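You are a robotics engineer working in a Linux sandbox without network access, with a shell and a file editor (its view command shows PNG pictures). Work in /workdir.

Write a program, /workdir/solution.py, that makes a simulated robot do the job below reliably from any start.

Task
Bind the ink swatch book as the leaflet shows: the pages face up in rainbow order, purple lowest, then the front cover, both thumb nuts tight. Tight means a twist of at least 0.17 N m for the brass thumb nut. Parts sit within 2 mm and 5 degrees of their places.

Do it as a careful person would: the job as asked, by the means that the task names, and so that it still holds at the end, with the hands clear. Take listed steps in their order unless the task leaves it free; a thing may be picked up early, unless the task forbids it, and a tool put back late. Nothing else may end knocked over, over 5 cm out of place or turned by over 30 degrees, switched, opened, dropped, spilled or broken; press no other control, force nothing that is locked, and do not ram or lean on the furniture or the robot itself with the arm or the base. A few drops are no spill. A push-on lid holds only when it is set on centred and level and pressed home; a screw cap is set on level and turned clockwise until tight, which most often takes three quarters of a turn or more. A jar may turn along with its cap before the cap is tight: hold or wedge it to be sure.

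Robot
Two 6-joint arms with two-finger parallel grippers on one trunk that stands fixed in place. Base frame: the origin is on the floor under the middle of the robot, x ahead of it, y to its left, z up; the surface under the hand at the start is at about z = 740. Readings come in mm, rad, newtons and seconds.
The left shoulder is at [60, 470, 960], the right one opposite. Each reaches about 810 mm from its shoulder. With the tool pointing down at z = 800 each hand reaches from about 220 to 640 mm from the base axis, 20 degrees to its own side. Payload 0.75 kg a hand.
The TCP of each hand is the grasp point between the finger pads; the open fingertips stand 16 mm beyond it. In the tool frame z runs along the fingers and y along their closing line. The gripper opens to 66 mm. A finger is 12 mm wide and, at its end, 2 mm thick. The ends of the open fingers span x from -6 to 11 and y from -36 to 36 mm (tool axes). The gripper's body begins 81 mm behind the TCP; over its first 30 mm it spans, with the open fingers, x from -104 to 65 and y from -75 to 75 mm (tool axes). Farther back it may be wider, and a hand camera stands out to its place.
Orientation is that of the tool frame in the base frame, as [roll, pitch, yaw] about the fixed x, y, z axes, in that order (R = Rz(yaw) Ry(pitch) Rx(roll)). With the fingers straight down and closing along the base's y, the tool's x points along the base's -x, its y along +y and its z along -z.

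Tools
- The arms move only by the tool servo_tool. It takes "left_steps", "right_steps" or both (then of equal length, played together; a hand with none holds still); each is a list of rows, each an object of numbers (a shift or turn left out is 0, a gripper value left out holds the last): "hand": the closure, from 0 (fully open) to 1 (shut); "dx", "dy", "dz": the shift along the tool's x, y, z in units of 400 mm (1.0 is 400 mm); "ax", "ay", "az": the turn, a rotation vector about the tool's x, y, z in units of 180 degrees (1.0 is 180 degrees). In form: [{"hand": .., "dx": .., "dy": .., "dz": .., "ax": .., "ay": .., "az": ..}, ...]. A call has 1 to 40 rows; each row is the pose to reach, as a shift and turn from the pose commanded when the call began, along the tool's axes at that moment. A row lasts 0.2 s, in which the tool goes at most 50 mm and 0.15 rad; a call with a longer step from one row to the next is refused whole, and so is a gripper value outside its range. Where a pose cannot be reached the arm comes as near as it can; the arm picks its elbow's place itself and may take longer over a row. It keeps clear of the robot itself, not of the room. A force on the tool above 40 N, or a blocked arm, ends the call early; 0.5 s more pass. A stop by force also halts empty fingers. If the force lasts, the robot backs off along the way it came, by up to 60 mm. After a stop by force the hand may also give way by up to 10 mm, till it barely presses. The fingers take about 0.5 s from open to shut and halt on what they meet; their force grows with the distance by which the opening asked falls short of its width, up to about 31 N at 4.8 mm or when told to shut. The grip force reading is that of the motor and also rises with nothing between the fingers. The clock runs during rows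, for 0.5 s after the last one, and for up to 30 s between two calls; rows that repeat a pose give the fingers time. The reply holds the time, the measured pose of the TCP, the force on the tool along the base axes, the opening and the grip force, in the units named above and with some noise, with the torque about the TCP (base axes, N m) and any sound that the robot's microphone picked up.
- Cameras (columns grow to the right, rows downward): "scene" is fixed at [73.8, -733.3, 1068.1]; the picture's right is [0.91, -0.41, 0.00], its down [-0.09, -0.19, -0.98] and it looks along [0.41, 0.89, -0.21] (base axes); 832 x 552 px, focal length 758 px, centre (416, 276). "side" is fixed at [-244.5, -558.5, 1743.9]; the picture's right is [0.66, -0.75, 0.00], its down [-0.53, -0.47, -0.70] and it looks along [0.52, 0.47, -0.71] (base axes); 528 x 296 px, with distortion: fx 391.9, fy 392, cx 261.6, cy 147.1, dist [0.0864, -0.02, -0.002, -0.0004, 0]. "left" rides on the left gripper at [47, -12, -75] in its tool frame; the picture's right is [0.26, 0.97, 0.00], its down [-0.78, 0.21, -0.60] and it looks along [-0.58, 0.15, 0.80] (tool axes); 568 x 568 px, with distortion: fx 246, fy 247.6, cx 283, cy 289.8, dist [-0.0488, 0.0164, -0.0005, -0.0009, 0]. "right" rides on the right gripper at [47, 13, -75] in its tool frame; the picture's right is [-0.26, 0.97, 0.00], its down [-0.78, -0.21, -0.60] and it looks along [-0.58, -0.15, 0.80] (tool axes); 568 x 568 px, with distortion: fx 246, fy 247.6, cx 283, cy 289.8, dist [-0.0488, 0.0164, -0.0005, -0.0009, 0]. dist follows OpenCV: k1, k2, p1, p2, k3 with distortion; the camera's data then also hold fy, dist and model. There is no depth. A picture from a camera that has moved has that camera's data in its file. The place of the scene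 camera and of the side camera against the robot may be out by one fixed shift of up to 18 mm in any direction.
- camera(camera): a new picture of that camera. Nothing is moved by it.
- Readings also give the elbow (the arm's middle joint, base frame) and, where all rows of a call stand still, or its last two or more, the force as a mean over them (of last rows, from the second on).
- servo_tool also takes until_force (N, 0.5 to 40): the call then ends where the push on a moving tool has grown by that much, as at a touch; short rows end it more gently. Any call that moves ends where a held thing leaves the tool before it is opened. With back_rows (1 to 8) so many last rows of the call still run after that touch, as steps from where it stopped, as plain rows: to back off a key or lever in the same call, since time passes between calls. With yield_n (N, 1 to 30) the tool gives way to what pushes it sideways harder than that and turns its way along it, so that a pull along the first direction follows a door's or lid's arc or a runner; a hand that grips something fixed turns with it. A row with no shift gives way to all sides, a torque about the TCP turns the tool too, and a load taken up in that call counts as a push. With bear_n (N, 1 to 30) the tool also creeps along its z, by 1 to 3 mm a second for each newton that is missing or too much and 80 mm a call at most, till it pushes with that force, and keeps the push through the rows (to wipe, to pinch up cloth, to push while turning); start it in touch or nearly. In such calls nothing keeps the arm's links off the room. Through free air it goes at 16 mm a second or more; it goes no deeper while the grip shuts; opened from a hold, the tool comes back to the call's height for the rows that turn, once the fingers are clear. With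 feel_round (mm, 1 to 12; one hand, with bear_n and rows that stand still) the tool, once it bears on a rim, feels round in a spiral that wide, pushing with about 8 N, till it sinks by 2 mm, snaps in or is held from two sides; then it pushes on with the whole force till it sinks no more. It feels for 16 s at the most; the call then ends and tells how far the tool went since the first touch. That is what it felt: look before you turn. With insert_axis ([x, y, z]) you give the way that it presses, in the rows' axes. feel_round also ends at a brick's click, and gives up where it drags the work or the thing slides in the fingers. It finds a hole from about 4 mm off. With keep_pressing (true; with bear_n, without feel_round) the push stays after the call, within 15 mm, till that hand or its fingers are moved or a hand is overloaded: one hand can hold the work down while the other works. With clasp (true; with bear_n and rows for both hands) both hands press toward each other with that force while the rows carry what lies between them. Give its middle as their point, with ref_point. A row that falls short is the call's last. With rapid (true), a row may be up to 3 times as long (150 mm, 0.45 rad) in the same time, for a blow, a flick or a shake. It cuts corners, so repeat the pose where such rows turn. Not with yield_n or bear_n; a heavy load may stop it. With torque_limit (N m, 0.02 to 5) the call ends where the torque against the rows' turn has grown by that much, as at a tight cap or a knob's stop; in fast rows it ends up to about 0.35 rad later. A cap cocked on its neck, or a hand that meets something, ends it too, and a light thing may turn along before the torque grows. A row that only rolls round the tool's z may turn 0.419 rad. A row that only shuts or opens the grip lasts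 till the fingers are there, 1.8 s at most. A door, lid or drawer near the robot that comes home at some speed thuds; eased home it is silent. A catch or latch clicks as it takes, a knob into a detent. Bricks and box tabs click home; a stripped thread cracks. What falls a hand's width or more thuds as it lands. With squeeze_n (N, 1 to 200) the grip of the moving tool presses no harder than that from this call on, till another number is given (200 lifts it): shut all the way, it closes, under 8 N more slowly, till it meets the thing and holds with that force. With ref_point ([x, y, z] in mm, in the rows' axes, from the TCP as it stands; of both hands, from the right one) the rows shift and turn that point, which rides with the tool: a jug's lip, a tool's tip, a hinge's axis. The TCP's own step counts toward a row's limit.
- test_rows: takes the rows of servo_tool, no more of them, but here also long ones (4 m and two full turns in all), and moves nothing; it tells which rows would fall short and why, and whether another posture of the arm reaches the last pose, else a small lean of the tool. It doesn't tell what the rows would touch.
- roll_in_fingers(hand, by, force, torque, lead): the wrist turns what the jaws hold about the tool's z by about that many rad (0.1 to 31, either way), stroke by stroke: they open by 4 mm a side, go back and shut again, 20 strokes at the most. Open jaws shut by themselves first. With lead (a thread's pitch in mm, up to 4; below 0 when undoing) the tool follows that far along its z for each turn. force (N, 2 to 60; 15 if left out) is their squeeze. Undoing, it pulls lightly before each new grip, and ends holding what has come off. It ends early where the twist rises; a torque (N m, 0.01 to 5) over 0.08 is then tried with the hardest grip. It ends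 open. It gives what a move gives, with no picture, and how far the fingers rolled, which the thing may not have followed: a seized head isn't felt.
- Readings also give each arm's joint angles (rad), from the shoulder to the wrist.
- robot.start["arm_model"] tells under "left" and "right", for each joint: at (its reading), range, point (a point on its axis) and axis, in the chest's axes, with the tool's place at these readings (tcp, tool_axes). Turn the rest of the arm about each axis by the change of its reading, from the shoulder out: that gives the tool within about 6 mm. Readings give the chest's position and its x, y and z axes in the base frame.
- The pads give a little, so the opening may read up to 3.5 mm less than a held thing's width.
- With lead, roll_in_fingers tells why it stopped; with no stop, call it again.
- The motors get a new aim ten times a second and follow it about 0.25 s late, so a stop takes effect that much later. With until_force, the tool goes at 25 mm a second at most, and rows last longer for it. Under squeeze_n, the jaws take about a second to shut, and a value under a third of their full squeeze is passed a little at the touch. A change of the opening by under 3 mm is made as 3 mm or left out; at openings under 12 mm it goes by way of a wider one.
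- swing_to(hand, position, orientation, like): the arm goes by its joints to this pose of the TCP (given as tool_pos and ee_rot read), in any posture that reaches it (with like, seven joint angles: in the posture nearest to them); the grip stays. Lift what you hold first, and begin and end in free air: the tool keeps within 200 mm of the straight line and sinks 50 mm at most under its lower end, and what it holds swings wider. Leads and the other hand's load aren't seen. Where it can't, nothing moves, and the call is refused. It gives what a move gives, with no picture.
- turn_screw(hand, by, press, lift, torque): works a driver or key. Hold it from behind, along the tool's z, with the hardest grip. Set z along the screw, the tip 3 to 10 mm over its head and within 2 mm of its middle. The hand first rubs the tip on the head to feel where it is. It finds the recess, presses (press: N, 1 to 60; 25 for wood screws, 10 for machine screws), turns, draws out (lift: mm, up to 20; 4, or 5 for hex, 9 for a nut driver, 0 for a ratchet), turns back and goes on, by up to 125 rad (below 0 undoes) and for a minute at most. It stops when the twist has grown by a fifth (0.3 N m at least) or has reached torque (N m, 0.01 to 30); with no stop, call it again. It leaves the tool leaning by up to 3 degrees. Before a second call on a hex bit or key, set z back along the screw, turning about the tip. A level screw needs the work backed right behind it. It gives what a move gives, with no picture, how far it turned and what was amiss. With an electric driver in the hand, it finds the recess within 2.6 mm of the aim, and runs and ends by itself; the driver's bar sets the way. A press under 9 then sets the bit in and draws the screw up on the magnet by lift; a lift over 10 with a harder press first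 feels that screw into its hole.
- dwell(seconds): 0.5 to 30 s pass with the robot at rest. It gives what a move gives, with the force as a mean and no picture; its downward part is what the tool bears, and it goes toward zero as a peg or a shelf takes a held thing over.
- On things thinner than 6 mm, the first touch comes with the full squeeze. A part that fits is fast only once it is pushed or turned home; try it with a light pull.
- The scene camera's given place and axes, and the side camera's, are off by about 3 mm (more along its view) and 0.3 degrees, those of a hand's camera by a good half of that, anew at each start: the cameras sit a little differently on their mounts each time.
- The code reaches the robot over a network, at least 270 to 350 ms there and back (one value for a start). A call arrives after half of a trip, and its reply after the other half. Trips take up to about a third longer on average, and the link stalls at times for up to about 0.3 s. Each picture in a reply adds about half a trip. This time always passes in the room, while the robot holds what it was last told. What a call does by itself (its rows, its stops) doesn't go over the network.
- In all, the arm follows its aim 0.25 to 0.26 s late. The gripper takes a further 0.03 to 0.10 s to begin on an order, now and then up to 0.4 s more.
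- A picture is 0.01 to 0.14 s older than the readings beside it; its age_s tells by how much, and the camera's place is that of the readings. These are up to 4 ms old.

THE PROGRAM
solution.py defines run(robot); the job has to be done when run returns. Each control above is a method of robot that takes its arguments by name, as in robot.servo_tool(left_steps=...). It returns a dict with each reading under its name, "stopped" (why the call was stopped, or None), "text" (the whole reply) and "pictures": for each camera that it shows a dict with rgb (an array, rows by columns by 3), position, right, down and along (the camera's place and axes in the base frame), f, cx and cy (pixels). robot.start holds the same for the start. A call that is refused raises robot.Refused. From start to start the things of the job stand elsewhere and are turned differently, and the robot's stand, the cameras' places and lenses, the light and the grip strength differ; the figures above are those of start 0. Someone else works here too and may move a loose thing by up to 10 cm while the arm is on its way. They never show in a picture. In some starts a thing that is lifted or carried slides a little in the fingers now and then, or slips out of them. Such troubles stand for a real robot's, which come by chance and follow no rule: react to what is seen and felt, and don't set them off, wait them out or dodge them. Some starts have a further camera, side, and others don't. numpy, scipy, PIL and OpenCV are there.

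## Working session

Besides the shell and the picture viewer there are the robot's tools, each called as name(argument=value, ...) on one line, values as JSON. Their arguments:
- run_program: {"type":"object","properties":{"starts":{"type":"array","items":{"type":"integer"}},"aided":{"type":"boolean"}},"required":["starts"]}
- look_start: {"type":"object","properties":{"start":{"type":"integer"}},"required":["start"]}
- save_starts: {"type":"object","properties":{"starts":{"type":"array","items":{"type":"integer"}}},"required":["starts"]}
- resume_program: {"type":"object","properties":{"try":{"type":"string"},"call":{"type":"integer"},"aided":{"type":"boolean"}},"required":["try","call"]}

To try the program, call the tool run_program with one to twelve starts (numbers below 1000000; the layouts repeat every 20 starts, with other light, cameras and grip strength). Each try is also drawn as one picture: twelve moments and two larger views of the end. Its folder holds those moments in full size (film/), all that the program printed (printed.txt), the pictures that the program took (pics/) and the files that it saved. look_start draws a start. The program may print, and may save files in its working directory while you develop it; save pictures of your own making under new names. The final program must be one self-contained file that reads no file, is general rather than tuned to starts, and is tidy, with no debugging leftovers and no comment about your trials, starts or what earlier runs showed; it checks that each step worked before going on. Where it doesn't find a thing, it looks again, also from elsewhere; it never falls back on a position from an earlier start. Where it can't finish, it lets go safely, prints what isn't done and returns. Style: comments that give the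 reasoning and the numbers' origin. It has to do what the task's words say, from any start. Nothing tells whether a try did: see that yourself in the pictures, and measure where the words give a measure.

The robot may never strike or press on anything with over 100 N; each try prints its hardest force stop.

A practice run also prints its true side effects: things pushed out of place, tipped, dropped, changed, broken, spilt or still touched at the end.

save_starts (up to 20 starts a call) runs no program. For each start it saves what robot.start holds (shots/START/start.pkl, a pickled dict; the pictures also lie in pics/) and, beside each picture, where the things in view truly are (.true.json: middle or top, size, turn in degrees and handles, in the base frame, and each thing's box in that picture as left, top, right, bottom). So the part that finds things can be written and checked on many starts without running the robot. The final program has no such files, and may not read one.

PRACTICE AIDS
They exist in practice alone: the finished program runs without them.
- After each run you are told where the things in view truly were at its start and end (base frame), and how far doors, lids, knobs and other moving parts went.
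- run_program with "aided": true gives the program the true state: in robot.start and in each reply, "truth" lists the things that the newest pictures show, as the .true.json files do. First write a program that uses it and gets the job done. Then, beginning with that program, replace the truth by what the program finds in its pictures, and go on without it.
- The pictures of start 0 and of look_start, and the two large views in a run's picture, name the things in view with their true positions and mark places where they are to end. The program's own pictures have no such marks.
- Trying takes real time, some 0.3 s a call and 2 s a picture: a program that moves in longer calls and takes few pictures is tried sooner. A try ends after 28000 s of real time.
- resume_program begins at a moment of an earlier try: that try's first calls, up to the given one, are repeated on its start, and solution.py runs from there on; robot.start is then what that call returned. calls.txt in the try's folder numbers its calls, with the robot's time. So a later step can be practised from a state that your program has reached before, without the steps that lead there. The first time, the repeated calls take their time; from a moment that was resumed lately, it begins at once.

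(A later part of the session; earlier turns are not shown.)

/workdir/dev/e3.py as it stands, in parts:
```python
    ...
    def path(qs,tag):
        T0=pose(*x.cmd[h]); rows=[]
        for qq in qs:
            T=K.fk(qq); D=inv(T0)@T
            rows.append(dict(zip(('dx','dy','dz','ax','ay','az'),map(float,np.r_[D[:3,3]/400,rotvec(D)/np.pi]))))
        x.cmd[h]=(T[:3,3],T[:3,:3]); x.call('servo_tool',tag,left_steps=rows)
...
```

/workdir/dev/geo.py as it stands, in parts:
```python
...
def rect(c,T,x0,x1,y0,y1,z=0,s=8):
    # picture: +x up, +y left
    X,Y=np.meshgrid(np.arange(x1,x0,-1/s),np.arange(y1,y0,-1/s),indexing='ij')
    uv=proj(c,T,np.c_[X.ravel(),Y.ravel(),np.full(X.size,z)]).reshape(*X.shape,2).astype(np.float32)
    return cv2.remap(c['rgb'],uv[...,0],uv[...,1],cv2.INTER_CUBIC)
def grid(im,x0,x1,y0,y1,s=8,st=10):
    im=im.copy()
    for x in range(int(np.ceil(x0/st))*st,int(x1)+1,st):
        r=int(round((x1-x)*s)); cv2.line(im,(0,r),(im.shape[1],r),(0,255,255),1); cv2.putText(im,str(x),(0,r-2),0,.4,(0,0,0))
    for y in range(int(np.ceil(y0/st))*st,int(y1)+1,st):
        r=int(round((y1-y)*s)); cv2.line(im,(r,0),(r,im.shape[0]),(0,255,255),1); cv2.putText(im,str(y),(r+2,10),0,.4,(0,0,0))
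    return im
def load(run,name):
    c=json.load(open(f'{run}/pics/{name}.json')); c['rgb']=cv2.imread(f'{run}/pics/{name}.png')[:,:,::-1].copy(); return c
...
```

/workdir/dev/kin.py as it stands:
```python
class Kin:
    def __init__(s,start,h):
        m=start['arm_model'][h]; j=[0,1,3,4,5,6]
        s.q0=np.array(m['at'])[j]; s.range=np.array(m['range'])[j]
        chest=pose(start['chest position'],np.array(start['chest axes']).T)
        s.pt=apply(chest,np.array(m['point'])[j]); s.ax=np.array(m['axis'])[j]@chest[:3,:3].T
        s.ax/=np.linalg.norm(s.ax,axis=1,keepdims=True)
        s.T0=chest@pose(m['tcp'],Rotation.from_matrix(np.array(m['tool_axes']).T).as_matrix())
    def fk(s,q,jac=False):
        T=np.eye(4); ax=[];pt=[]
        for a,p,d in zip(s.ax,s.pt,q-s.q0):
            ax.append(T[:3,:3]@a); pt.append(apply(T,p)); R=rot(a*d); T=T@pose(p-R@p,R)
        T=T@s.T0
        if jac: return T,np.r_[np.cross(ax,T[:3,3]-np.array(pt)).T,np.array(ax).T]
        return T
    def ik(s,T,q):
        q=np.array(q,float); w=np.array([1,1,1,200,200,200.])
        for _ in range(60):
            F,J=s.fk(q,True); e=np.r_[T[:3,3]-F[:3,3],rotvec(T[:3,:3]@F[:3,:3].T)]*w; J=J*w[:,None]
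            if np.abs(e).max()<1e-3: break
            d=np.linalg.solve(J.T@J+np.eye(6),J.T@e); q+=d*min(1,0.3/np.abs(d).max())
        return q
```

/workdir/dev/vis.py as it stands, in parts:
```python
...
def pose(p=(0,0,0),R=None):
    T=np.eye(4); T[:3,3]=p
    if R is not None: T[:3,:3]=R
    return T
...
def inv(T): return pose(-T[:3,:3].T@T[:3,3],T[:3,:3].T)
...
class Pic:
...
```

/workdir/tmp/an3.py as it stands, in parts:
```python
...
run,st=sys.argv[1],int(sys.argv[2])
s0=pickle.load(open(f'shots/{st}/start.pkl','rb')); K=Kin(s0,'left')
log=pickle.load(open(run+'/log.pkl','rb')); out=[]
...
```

run_program(starts=[2])

```text
start 2: the program ran to its end; ended at 1042 s after 722 calls; force stops 0; side effects: none; picture: runs/004_start2/film.png
truly, at the start (base frame, mm): purple swatch page middle [416.0, -55.0, 761.0], turned -90.0 degrees; blue swatch page middle [504.0, 325.0, 761.0], turned -90.0 degrees; green swatch page middle [328.0, -55.0, 761.0], turned -90.0 degrees; yellow swatch page middle [328.0, 325.0, 761.0], turned -90.0 degrees; orange swatch page middle [504.0, -55.0, 761.0], turned -90.0 degrees; red swatch page middle [416.0, 325.0, 761.0], turned -90.0 degrees; front cover middle [512.0, 135.0, 761.0], turned -90.0 degrees; brass thumb nut middle [332.0, 187.0, 757.0], turned 69.0 degrees; brass thumb nut middle [332.0, 95.0, 757.0], turned -90.0 degrees; back cover with posts middle [420.0, 135.0, 780.0], turned -90.0 degrees; swatch book board middle [420.0, 135.0, 753.0], turned -90.0 degrees; leaflet middle [688.0, 79.0, 873.0], turned -91.0 degrees; leaf-stamped t-shirt middle [448.0, -306.0, 770.0], its own corners (two of the hem, then the upper outer ends) [[467.0, -258.0, 742.0], [462.0, -323.0,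 741.0], [465.0, -390.0, 741.0], [409.0, -244.0, 741.0]], the middle of its top edge [437.0, -359.0, 767.0], 21% lying open
truly, at the end (base frame, mm): purple swatch page middle [416.0, -55.0, 761.0], turned -90.0 degrees; blue swatch page middle [504.0, 325.0, 761.0], turned -90.0 degrees; green swatch page middle [328.0, -55.0, 761.0], turned -90.0 degrees; yellow swatch page middle [328.0, 325.0, 761.0], turned -90.0 degrees; orange swatch page middle [504.0, -55.0, 761.0], turned -90.0 degrees; red swatch page middle [416.0, 325.0, 761.0], turned -90.0 degrees; front cover middle [512.0, 135.0, 761.0], turned -90.0 degrees; brass thumb nut middle [332.0, 187.0, 757.0], turned 69.0 degrees; brass thumb nut middle [332.0, 95.0, 757.0], turned -90.0 degrees; back cover with posts middle [420.0, 135.0, 780.0], turned -90.0 degrees; swatch book board middle [420.0, 135.0, 753.0], turned -90.0 degrees; leaflet middle [688.0, 79.0, 873.0], turned -91.0 degrees; leaf-stamped t-shirt middle [448.0, -306.0, 770.0], its own corners (two of the hem, then the upper outer ends) [[467.0, -258.0, 742.0], [462.0, -323.0, 741.0], [465.0, -390.0, 741.0], [409.0, -244.0, 741.0]], the middle of its top edge [437.0, -359.0, 767.0], 21% lying open; folded yellow t-shirt middle [400.0, -615.0, 771.0], turned -89.0 degrees; folded yellow t-shirt middle [410.0, -610.0, 750.0], turned -91.0 degrees
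```

```bash
cd /workdir; cat > tmp/c.py <<'E'
import sys; sys.path.insert(0,'dev')
from truthfit import *
exec(open('dev/kin.py').read())
np.set_printoptions(precision=1)
s0=pickle.load(open(f'shots/2/start.pkl','rb')); K=Kin(s0,'left')
log=pickle.load(open('runs/004_start2/log.pkl','rb')); D={}
for n,tag,k,s,cmd in log[2:]:
    q=np.array(s['left_joint angles'])[[0,1,3,4,5,6]]; T=pose(s['left_tool_pos'],Ro.from_euler('xyz',s['left_ee_rot']).as_matrix())
    C=pose(*cmd['left']); D.setdefault(tag,{}).setdefault(n,[]).append(np.r_[T[:3,3]-C[:3,3],(q-K.ik(C,q))*1e3])
for t,d in D.items():
    a=np.array(d['dwell'])[1:]; b=np.array(d['servo_tool'])[1:]
    print('%-30s'%t,'sd xyz',a[:,:3].std(0),'q mean',a[:,3:].mean(0),'sd',a[:,3:].std(0),'drift',np.sqrt(((a-b)[:,:3]**2).mean(0)))
E
python3 tmp/c.py
```

```text
w 15 (1, 0)                    sd xyz [1.  0.5 1.4] q mean [-0.5 -5.9 -1.1 -3.   4.5  2.6] sd [0.5 2.8 3.6 2.6 3.2 2.1] drift [0.3 0.3 0.4]
w 15 (1, 1, 0)                 sd xyz [0.3 0.5 0.3] q mean [-0.7 -1.1  0.4 -3.4  4.6  4.1] sd [0.3 0.8 0.4 2.6 1.7 2.2] drift [0.4 0.2 0.1]
w 15 (1, 1, 0.6, 0.3, 0)       sd xyz [0.5 0.6 0.5] q mean [ 0.2  0.9 -0.7 -3.   4.2  4.5] sd [0.  0.8 1.7 2.7 3.5 2.7] drift [0.3 0.1 0.3]
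w 15 (1, -0.6, 0.3, 0)         sd xyz [0.4 0.4 0.6] q mean [-0.3  2.5  0.1 -5.4  2.8  0.9] sd [0.5 0.  1.8 2.4 2.8 1.9] drift [0.4 0.3 0.4]
w 30 (1, 0)                    sd xyz [0.6 0.6 0.3] q mean [ 0.2  2.5 -0.9 -2.7  7.2  4.3] sd [0.  0.  1.1 2.8 3.9 2.6] drift [0.7 0.2 0.2]
w 30 (1, 1, 0)                 sd xyz [0.6 0.7 1.1] q mean [-0.6  2.7 -3.3 -4.   6.1  2.7] sd [0.4 0.6 3.8 1.8 4.5 1.6] drift [0.8 0.3 0.2]
w 30 (1, 1, 0.6, 0.3, 0)       sd xyz [0.6 0.5 0.2] q mean [-0.7  4.  -2.  -2.6  5.1  3.3] sd [0.3 0.8 0.9 2.1 3.5 1.4] drift [0.3 0.2 0.1]
w 30 (1, -0.6, 0.3, 0)         sd xyz [0.4 0.5 0.3] q mean [-0.4  4.5 -2.8 -4.5  2.8  1.7] sd [0.5 0.  1.3 2.4 3.  3.4] drift [0.1 0.1 0.1]
w -30 (1, 0)                   sd xyz [0.6 0.7 0.7] q mean [-0.5  4.5 -4.3 -8.8  3.7 -3.4] sd [0.5 0.  2.8 2.4 3.7 2.8] drift [0.5 0.1 0.2]
w -30 (1, 1, 0)                sd xyz [0.5 0.4 0.5] q mean [-0.1  4.5 -2.2 -8.9  1.6 -0.9] sd [0.5 0.  1.5 1.9 2.8 2.1] drift [0.5 0.3 0.2]
w -30 (1, 1, 0.6, 0.3, 0)      sd xyz [0.7 0.5 0.2] q mean [-0.4  4.5 -2.1 -7.1 -2.6 -2.8] sd [0.5 0.  1.5 1.9 4.1 2.3] drift [0.7 0.2 0.1]
w -30 (1, -0.6, 0.3, 0)        sd xyz [0.5 0.6 0.8] q mean [ 0.2  4.2 -0.7 -6.8  1.9 -0.1] sd [0.  0.6 2.9 1.8 2.9 1.9] drift [0.1 0.2 0.1]
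we 15 (1, 0)                   sd xyz [0.9 1.2 1.4] q mean [ 0.6  4.5 -0.1 -6.   3.7  1.5] sd [1.1 0.  4.7 1.8 1.9 2.2] drift [0.4 0.2 0.3]
we 15 (1, 1, 0)                sd xyz [0.8 0.8 1.1] q mean [ 2.   4.5  5.6 -5.3  1.3  5.1] sd [1.2 0.  4.5 1.7 2.2 3.2] drift [0.4 0.3 0.6]
we 15 (1, 1, 0.6, 0.3, 0)      sd xyz [0.7 0.6 0.9] q mean [ 1.5  4.5  2.8 -5.1  4.   3.1] sd [1.5 0.  3.4 1.6 1.8 3.6] drift [0.4 0.2 0.4]
we 15 (1, -0.6, 0.3, 0)        sd xyz [0.6 0.8 1. ] q mean [ 0.2  4.5  0.4 -4.6  2.2  0. ] sd [1.1 0.  3.3 1.1 2.5 2.6] drift [0.2 0.1 0.2]
we 30 (1, 0)                   sd xyz [1.2 1.1 1.6] q mean [ 1.8  4.5  3.5 -6.4  2.4  3.2] sd [1.3 0.  6.  0.9 4.8 1.7] drift [0.8 0.6 0.6]
we 30 (1, 1, 0)                sd xyz [1.1 1.3 1.4] q mean [ 1.1  2.5  5.  -5.8  3.2  2.6] sd [1.2 0.  4.6 1.6 1.3 2.9] drift [0.7 0.4 0.6]
we 30 (1, 1, 0.6, 0.3, 0)      sd xyz [0.5 1.  0.8] q mean [ 2.   4.5  4.2 -4.6  1.8  3.3] sd [0.9 0.  3.  1.1 1.7 2. ] drift [0.4 0.2 0.3]
we 30 (1, -0.6, 0.3, 0)        sd xyz [0.7 0.7 0.6] q mean [ 1.3  4.5  4.6 -6.6  0.6  1.5] sd [2.  0.  2.6 1.1 3.2 2.4] drift [0.2 0.2 0.3]
we -30 (1, 0)                  sd xyz [1.2 0.9 0.9] q mean [-1.9  2.5 -1.4 -6.4 -1.9 -3. ] sd [2.8 0.  3.8 1.8 1.8 4.4] drift [1.1 0.5 1. ]
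we -30 (1, 1, 0)               sd xyz [2.1 1.4 2.5] q mean [-1.3  3.1 -5.5 -6.4  1.  -1.3] sd [2.4 0.9 9.6 0.9 4.7 3.5] drift [0.9 0.4 0.8]
we -30 (1, 1, 0.6, 0.3, 0)     sd xyz [1.2 0.9 1.6] q mean [-2.   3.1 -4.4 -5.5 -1.6 -6. ] sd [1.6 0.9 5.8 1.  3.6 3.5] drift [0.4 0.2 0.3]
we -30 (1, -0.6, 0.3, 0)       sd xyz [1.  0.6 0.8] q mean [ 1.   2.5 -0.7 -5.8  0.6  2. ] sd [1.5 0.  3.  1.6 2.6 3.4] drift [0.1 0.1 0.2]
all 15 (1, 0)                  sd xyz [0.8 0.7 1. ] q mean [ 2.5  2.3  3.9 -2.9  3.3  3. ] sd [1.5 2.2 3.6 2.2 2.6 2.8] drift [0.5 0.3 0.2]
all 15 (1, 1, 0)               sd xyz [0.9 0.7 1.7] q mean [ 4.1 -2.1  7.2 -3.8 -0.1  5.9] sd [1.4 2.2 3.5 2.4 3.7 2.5] drift [0.6 0.3 0.3]
all 15 (1, 1, 0.6, 0.3, 0)     sd xyz [0.7 0.7 1.4] q mean [ 3.3 -2.7  7.4 -4.6  2.6  4.7] sd [0.7 1.3 3.5 2.5 3.4 2.3] drift [0.7 0.4 0.4]
all 15 (1, -0.6, 0.3, 0)       sd xyz [0.7 0.6 1.2] q mean [ 1.3 -1.1  0.9 -5.2  2.4  1.9] sd [1.1 1.5 4.2 1.5 4.1 2.3] drift [0.2 0.1 0.1]
all 30 (1, 0)                  sd xyz [1.4 0.9 2. ] q mean [  3.5 -11.    4.4  -2.2   9.    3.7] sd [2.7 4.6 6.5 2.8 4.9 3.4] drift [0.9 0.3 0.3]
all 30 (1, 1, 0)               sd xyz [1.4 0.7 1.3] q mean [ 3.9 -8.9  3.9 -1.6  5.9  4. ] sd [2.2 6.1 7.8 1.9 4.4 3.5] drift [0.9 0.3 0.6]
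all 30 (1, 1, 0.6, 0.3, 0)     sd xyz [0.8 0.6 0.8] q mean [  3.1 -11.1   8.7  -2.6   2.8   4.2] sd [1.8 2.9 4.3 2.4 3.6 3.4] drift [0.6 0.3 0.1]
all 30 (1, -0.6, 0.3, 0)       sd xyz [0.9 0.5 1.4] q mean [ 0.4 -1.9  4.5 -4.6  1.2  0.6] sd [1.6 2.7 3.7 1.3 3.5 1.2] drift [0.2 0.1 0.2]
all -30 (1, 0)                 sd xyz [1.1 1.4 0.8] q mean [-2.8 27.  -1.4 -7.3 -5.8 -5.1] sd [3.3 1.7 3.4 1.8 3.6 3.4] drift [0.9 0.3 0.2]
all -30 (1, 1, 0)              sd xyz [1.1 1.  1. ] q mean [-0.2 31.8 -6.8 -8.3 -1.9 -0.9] sd [2.9 3.7 5.3 2.3 5.3 5. ] drift [1.3 0.5 0.7]
all -30 (1, 1, 0.6, 0.3, 0)    sd xyz [0.7 0.6 0.5] q mean [-1.3 30.  -2.6 -8.8 -6.4 -2.5] sd [2.  2.9 5.4 1.8 5.3 2.3] drift [0.6 0.1 0.3]
all -30 (1, -0.6, 0.3, 0)      sd xyz [1.  1.1 1.7] q mean [ 0.9 21.5  0.1 -5.9 -4.1  0.1] sd [2.  2.9 5.4 1.6 4.3 3.2] drift [0.4 0.3 0.4]
```

```bash
cd /workdir; cat > tmp/c.py <<'E'
import sys; sys.path.insert(0,'dev')
from truthfit import *
o,x,M=pickle.load(open('tmp/loc2.pkl','rb'))
log=pickle.load(open('runs/003_start1/log.pkl','rb'))
pics=[r['pictures']['left'] for n,t,k,r,c in log if n=='camera'][:18]
B=pose((420,135,0))
pickle.dump([(c,inv(a['C'])@B) for c,a in zip(pics,o)],open('tmp/survey1.pkl','wb'))
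ims=[]
for k in (4,13,14,16):
    T=inv(o[k]['C'])@B
    ims.append(grid(rect(pics[k],T,-36,36,-76,76,z=765,s=6),-36,36,-76,76,s=6))
cv2.imwrite('tmp/a.png',np.vstack([np.hstack(ims[:2]),np.hstack(ims[2:])])[:,:,::-1])
# vertical plane through the posts
ims=[]
for k in (9,11,12,14,16,10):
    T=inv(o[k]['C'])@B@pose((14,0,765),np.array([[0,0,-1],[0,1,0],[1,0,0.]]))
    ims.append(grid(rect(pics[k],T,-5,45,-52,52,z=0,s=8),-5,45,-52,52,s=8))
cv2.imwrite('tmp/b.png',np.vstack([np.hstack(ims[:2]),np.hstack(ims[2:4]),np.hstack(ims[4:])])[:,:,::-1])
E
python3 tmp/c.py
```

```text
(no output)
```

View /workdir/tmp/a.png

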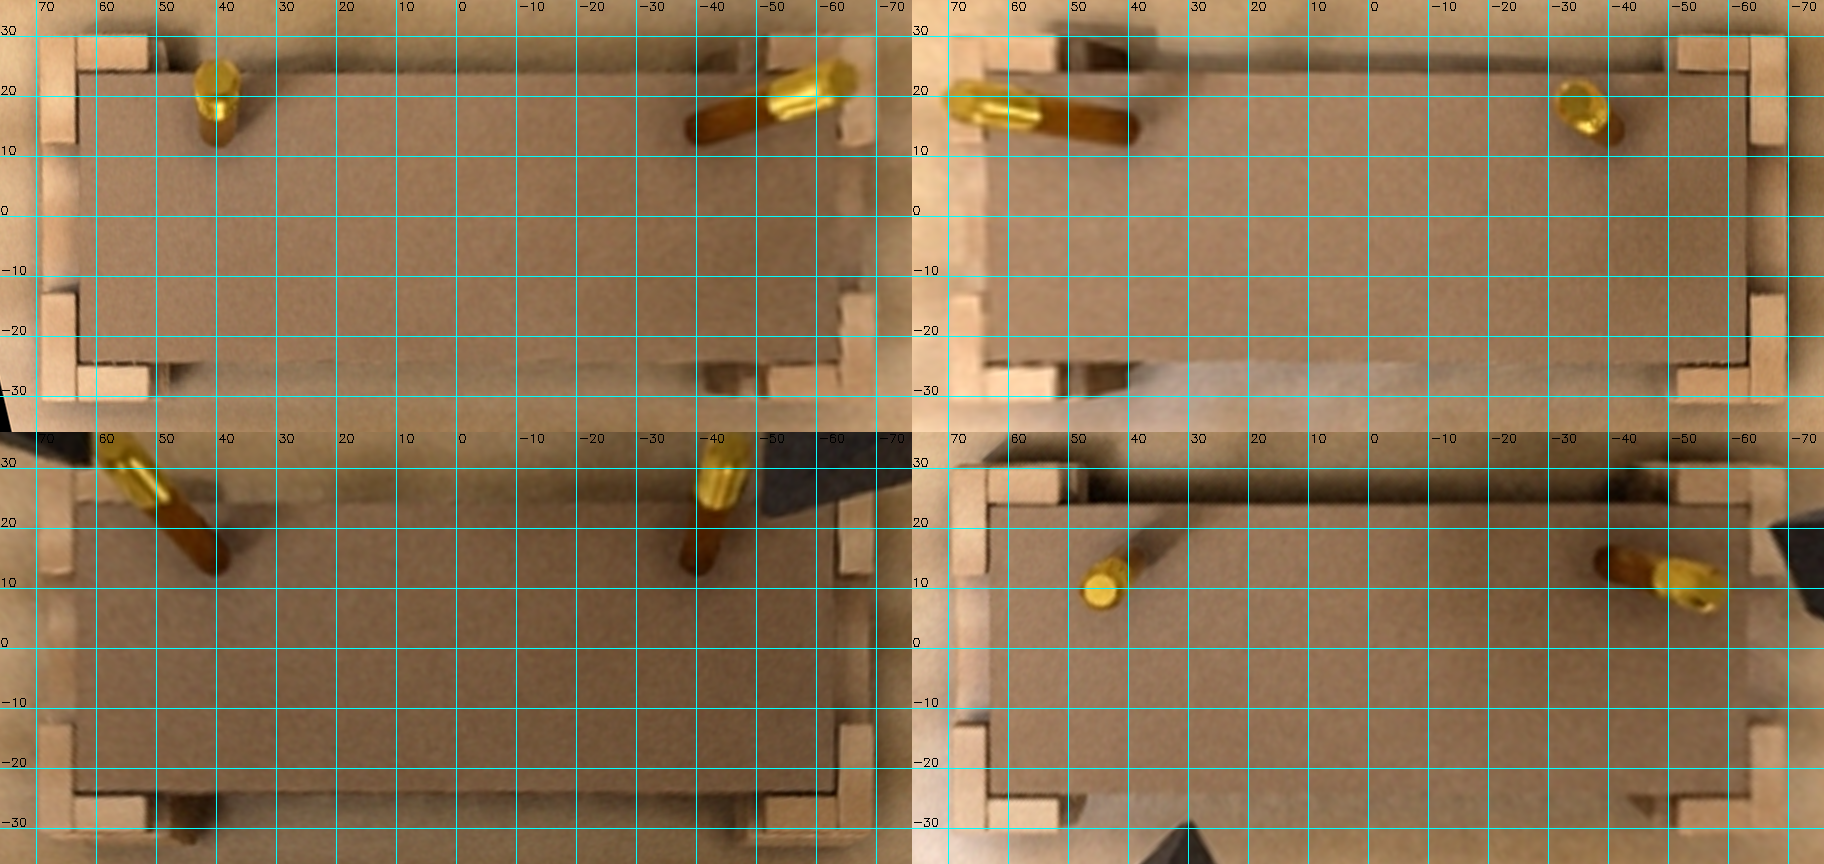

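View /workdir/tmp/b.png

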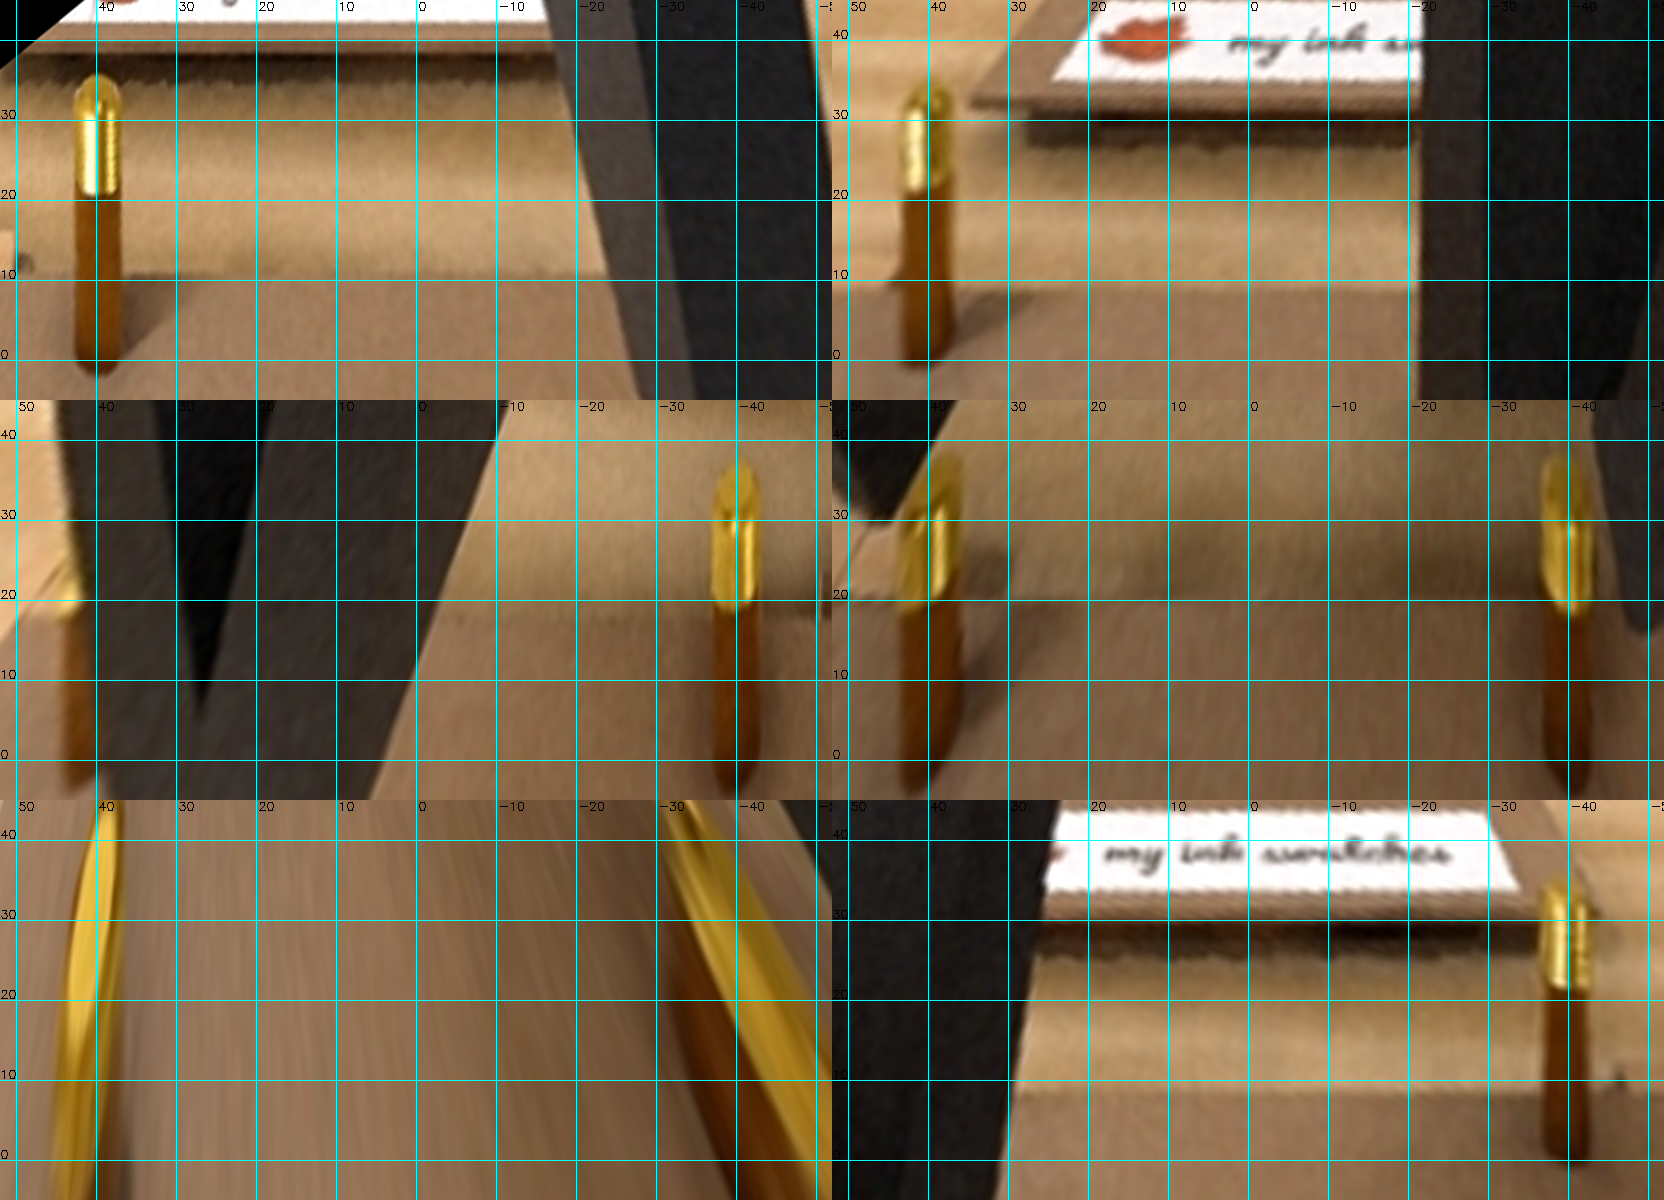

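```bash
cd /workdir; cat > tmp/c.py <<'E'
import sys; sys.path.insert(0,'dev')
from truthfit import *
ims=[]
for nm,pts in (('093',((200,225),(370,268))),('097',((240,232),(332,258)))):
    c=load('runs/002_start0',nm+'_left')
    for x,y in pts:
        im=c['rgb'][y-30:y+45,x-35:x+35,::-1]; im=(255*(im/255.)**0.5).astype(np.uint8)
        im=cv2.resize(im,None,fx=6,fy=6,interpolation=cv2.INTER_CUBIC); cv2.putText(im,f'{x-35},{y-30}',(3,15),0,.5,(255,0,0)); ims.append(im)
cv2.imwrite('tmp/a.png',np.hstack(ims))
# nominal mounts
for h in('left','right'):
    Ms=[]
    for st in range(20):
        s=pickle.load(open(f'shots/{st}/start.pkl','rb'))
        Ms.append(inv(pose(s[h+'_tool_pos'],Ro.from_euler('xyz',s[h+'_ee_rot']).as_matrix()))@Pic(s['pictures'][h]).given)
    print(h,np.mean(Ms,0)[:3].round(4).tolist())
for run in('002_start0','003_start1'):
    log=pickle.load(open(f'runs/{run}/log.pkl','rb')); Ms=[]
    for n,t,k,r,c in log:
        if 'left_tool_pos' in r: s=r
        if n=='camera' and k['camera']=='left': Ms.append(inv(pose(s['left_tool_pos'],Ro.from_euler('xyz',s['left_ee_rot']).as_matrix()))@Pic(r['pictures']['left']).given)
    print(np.median(Ms,0)[:3,3],np.percentile(Ms,[16,84],axis=0)[:,:3,3])
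E
python3 tmp/c.py
```

```text
left [[0.2559, -0.7757, -0.5769, 46.8942], [0.9667, 0.2053, 0.1527, -12.2459], [0.0001, -0.5968, 0.8024, -75.8644]]
right [[-0.256, -0.7757, -0.5768, 47.0845], [0.9667, -0.2055, -0.1526, 12.9101], [-0.0001, -0.5967, 0.8025, -74.9407]]
[ 48.2  -11.82 -75.57] [[ 47.98 -12.03 -75.86]
 [ 48.31 -11.61 -75.  ]]
[ 47.75 -11.38 -75.94] [[ 47.54 -11.57 -76.11]
 [ 47.93 -11.22 -75.77]]
```

View /workdir/tmp/a.png

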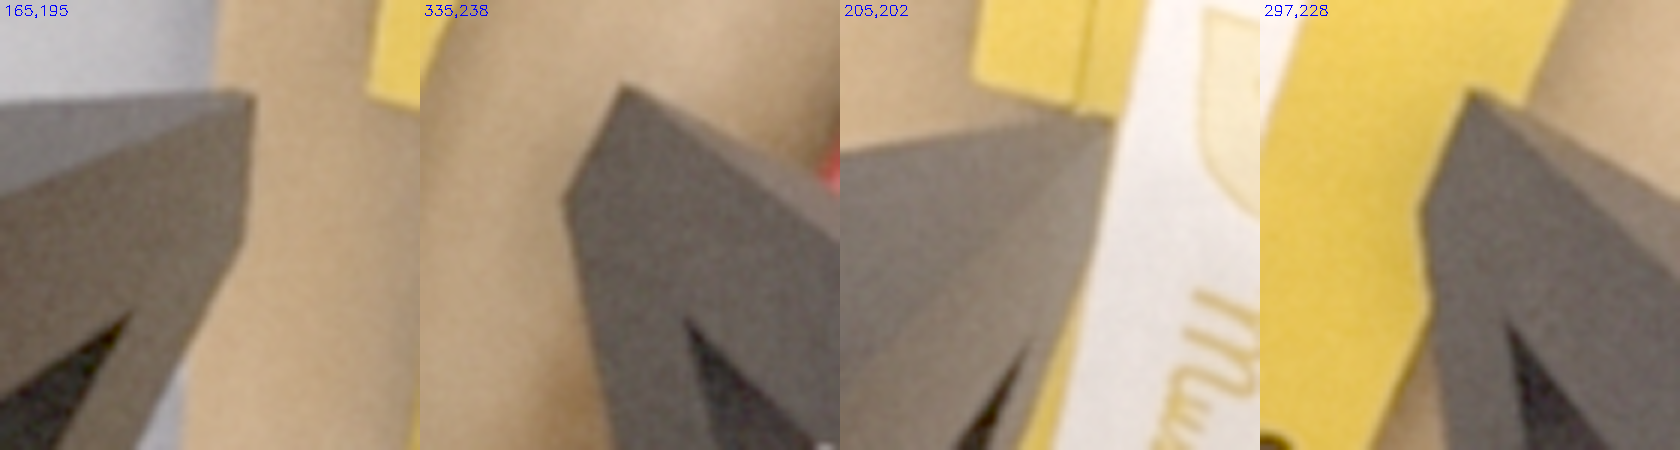

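```bash
cd /workdir; ls; ls dev runs tmp; cat dev/vis.py
```

```text
dev
pics
runs
shots
solution.py
start0
tmp
dev:
e1.py
e2.py
e3.py
geo.py
kin.py
lib0.py
truthfit.py
vis.py

runs:
002_start0
003_start1
004_start2

tmp:
a.png
an3.py
b.png
c.png
c.py
crop.py
d.py
loc.pkl
loc2.pkl
mont.py
sheet_left.png
sheet_right.png
sheet_scene.png
summ.py
survey1.pkl
import numpy as np, cv2
from scipy.spatial.transform import Rotation

def pose(p=(0,0,0),R=None):
    T=np.eye(4); T[:3,3]=p
    if R is not None: T[:3,:3]=R
    return T
def rot(v): return Rotation.from_rotvec(v).as_matrix()
def rotvec(R): return Rotation.from_matrix(R[:3,:3]).as_rotvec()
def inv(T): return pose(-T[:3,:3].T@T[:3,3],T[:3,:3].T)
def apply(T,P): return np.asarray(P,float)@T[:3,:3].T+T[:3,3]
def twist(v): return pose(v[:3],rot(v[3:]))

class Pic:
    def __init__(s,c):
        s.rgb=np.asarray(c['rgb']); s.img=cv2.GaussianBlur(s.rgb.astype(np.float32),(0,0),0.6)
        s.f=np.array([c['f'],c.get('fy',c['f'])]); s.c=np.array([c['cx'],c['cy']]); s.dist=np.array(c.get('dist',np.zeros(5)),float)
        R=Rotation.from_matrix(np.array([c['right'],c['down'],c['along']]).T).as_matrix()
        s.given=pose(c['position'],R); s.free=np.ones(s.rgb.shape[:2],np.float32)
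    def project(s,P):
        z=P[...,2]; ok=z>5; z=np.where(ok,z,1.)
        x,y=P[...,0]/z,P[...,1]/z; r2=x*x+y*y; k1,k2,p1,p2,k3=s.dist
        g=1+r2*(k1+r2*(k2+r2*k3))
        uv=np.stack([x*g+2*p1*x*y+p2*(r2+2*x*x),y*g+p1*(r2+2*y*y)+2*p2*x*y],-1)*s.f+s.c
        return np.where((ok&(r2<4))[...,None],uv,-1000.)
    def rays(s,uv):
        K=np.array([[s.f[0],0,s.c[0]],[0,s.f[1],s.c[1]],[0,0,1]])
        n=cv2.undistortPointsIter(np.asarray(uv,float).reshape(-1,1,2),K,s.dist,None,None,(3,30,1e-9)).reshape(-1,2)
        return np.c_[n,np.ones(len(n))]
    def sample(s,uv,img=None):
        uv=np.asarray(uv,np.float32); m=uv.reshape(-1,1,2) if uv.ndim==2 else uv
        out=cv2.remap(s.img if img is None else img,m,None,cv2.INTER_LINEAR)
        return out[:,0] if uv.ndim==2 else out

def line(a,b,kind,step=2.5,trim=1.5):
    a,b=np.array(a,float),np.array(b,float); L=np.linalg.norm(b-a); t=(b-a)/L
    d=np.linspace(trim,L-trim,max(2,int(L/step)))
    return np.c_[a+d[:,None]*t,np.tile(t,(len(d),1)),np.full(len(d),kind)]
def ring(c,r,kind,n=16):
    a=np.arange(n)*2*np.pi/n
    return np.c_[c[0]+r*np.cos(a),c[1]+r*np.sin(a),np.full(n,c[2]),-np.sin(a),np.cos(a),np.zeros(n),np.full(n,kind)]
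def box(x0,x1,y0,y1,z,kind,step=2.5):
    c=[(x0,y0,z),(x1,y0,z),(x1,y1,z),(x0,y1,z)]
    return np.vstack([line(c[i],c[(i+1)%4],kind,step) for i in range(4)])
ANY,RIM,WHITE,DARK=0,1,2,3

def find_edges(pic,T,E,reach):
    P=apply(T,E[:,:3]); uv=pic.project(P)
    t=pic.project(apply(T,E[:,:3]+0.2*E[:,3:6]))-uv
    t/=np.linalg.norm(t,axis=1,keepdims=True)+1e-9
    n=np.c_[-t[:,1],t[:,0]]
    inward=np.cross([0,0,1.],E[:,3:6])
    n*=np.where(((pic.project(apply(T,E[:,:3]+0.2*inward))-uv)*n).sum(1)<0,-1,1)[:,None]
    d=np.arange(-reach-1.5,reach+1.6,0.5)
    grid=uv[:,None]+d[None,:,None]*n[:,None]
    prof=sum(pic.sample(grid+k*t[:,None]) for k in(-1,0,1))/3
    g=(prof[:,2:]-prof[:,:-2])
    kind=E[:,6,None]
    w=prof.min(2); gw=(w[:,2:]-w[:,:-2])*1.7
    mag=np.linalg.norm(g,axis=2)
    G=np.where(kind==WHITE,gw,np.where(kind==DARK,-g.sum(2)/1.7,mag)); d=d[1:-1]
    peak=(G[:,1:-1]>=G[:,:-2])&(G[:,1:-1]>G[:,2:])
    k=np.argmax(np.where(peak,G[:,1:-1],0)*np.exp(-0.5*(d[1:-1]/reach)**2),1)+1
    i=np.arange(len(E)); a,b,c=G[i,k-1],G[i,k],G[i,k+1]
    off=d[k]+0.25*np.clip((a-c)/np.minimum(a-2*b+c,-1e-6),-1,1)
    seen=pic.sample(grid[:,[0,len(d)//2,-1]],pic.free).min(1)>0.99
    eye=inv(T)[:3,3]
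    seen&=~((E[:,6]==RIM)&(((eye-E[:,:3])*inward).sum(1)<-0.08*np.abs(eye[2]-E[:,2])))
    good=seen&peak[i,k-1]&(b>5)
    return uv+off[:,None]*n,n,np.where(good,np.minimum(b/20,1),0),seen,off

def fit(pic,T,E,reaches=(8,5,3,2,2),sigma=(1e3,)*3+(10.,)*3,prior=None):
    """T: model -> camera"""
    T0=T if prior is None else prior; W=np.diag(1/np.array(sigma,float)**2)
    for reach in reaches:
        hit,n,w,seen,_=find_edges(pic,T,E,reach)
        for _ in range(3):
            uv=pic.project(apply(T,E[:,:3])); r=((hit-uv)*n).sum(1)
            J=np.stack([((pic.project(apply(T@twist(e),E[:,:3]))-uv)*n).sum(1)/e.sum() for e in np.diag([.01]*3+[1e-4]*3)],1)
            k=w/(1+(r/(0.25*reach))**2)**2/0.5**2
            k=np.where(np.abs(J).max(1)<1e5,k,0)
            D=inv(T)@T0; H=J.T@(J*k[:,None])+W
            T=T@twist(np.linalg.solve(H,J.T@(k*r)+W@np.r_[D[:3,3],rotvec(D)]))
    r=((hit-pic.project(apply(T,E[:,:3])))*n).sum(1)
    return T,dict(r=r,w=w,seen=seen,inl=(w>0)&(np.abs(r)<0.8),cov=np.linalg.inv(H),hit=hit)

def page_edges(tab=None,label=(-20.5,3.5,50),hole=3.6):
    out=box(-24,24,-63,63,0,RIM)
    if tab is not None: out=out[~((out[:,0]<-23.9)&(np.abs(out[:,1]-tab)<11))]
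    return np.vstack([out,box(label[0],label[1],-label[2],label[2],0,WHITE),ring((14,40,0),hole,DARK),ring((14,-40,0),hole,DARK)])
def finger_mask(pic):
    m=(pic.img.max(2)<62)&(pic.img.max(2)-pic.img.min(2)<22)
    m=cv2.morphologyEx(m.astype(np.uint8),cv2.MORPH_OPEN,np.ones((9,9)))
    n,lab,st,_=cv2.connectedComponentsWithStats(m)
    return cv2.dilate(np.isin(lab,[i for i in range(1,n) if st[i,4]>3000]).astype(np.uint8),np.ones((5,5)))
```

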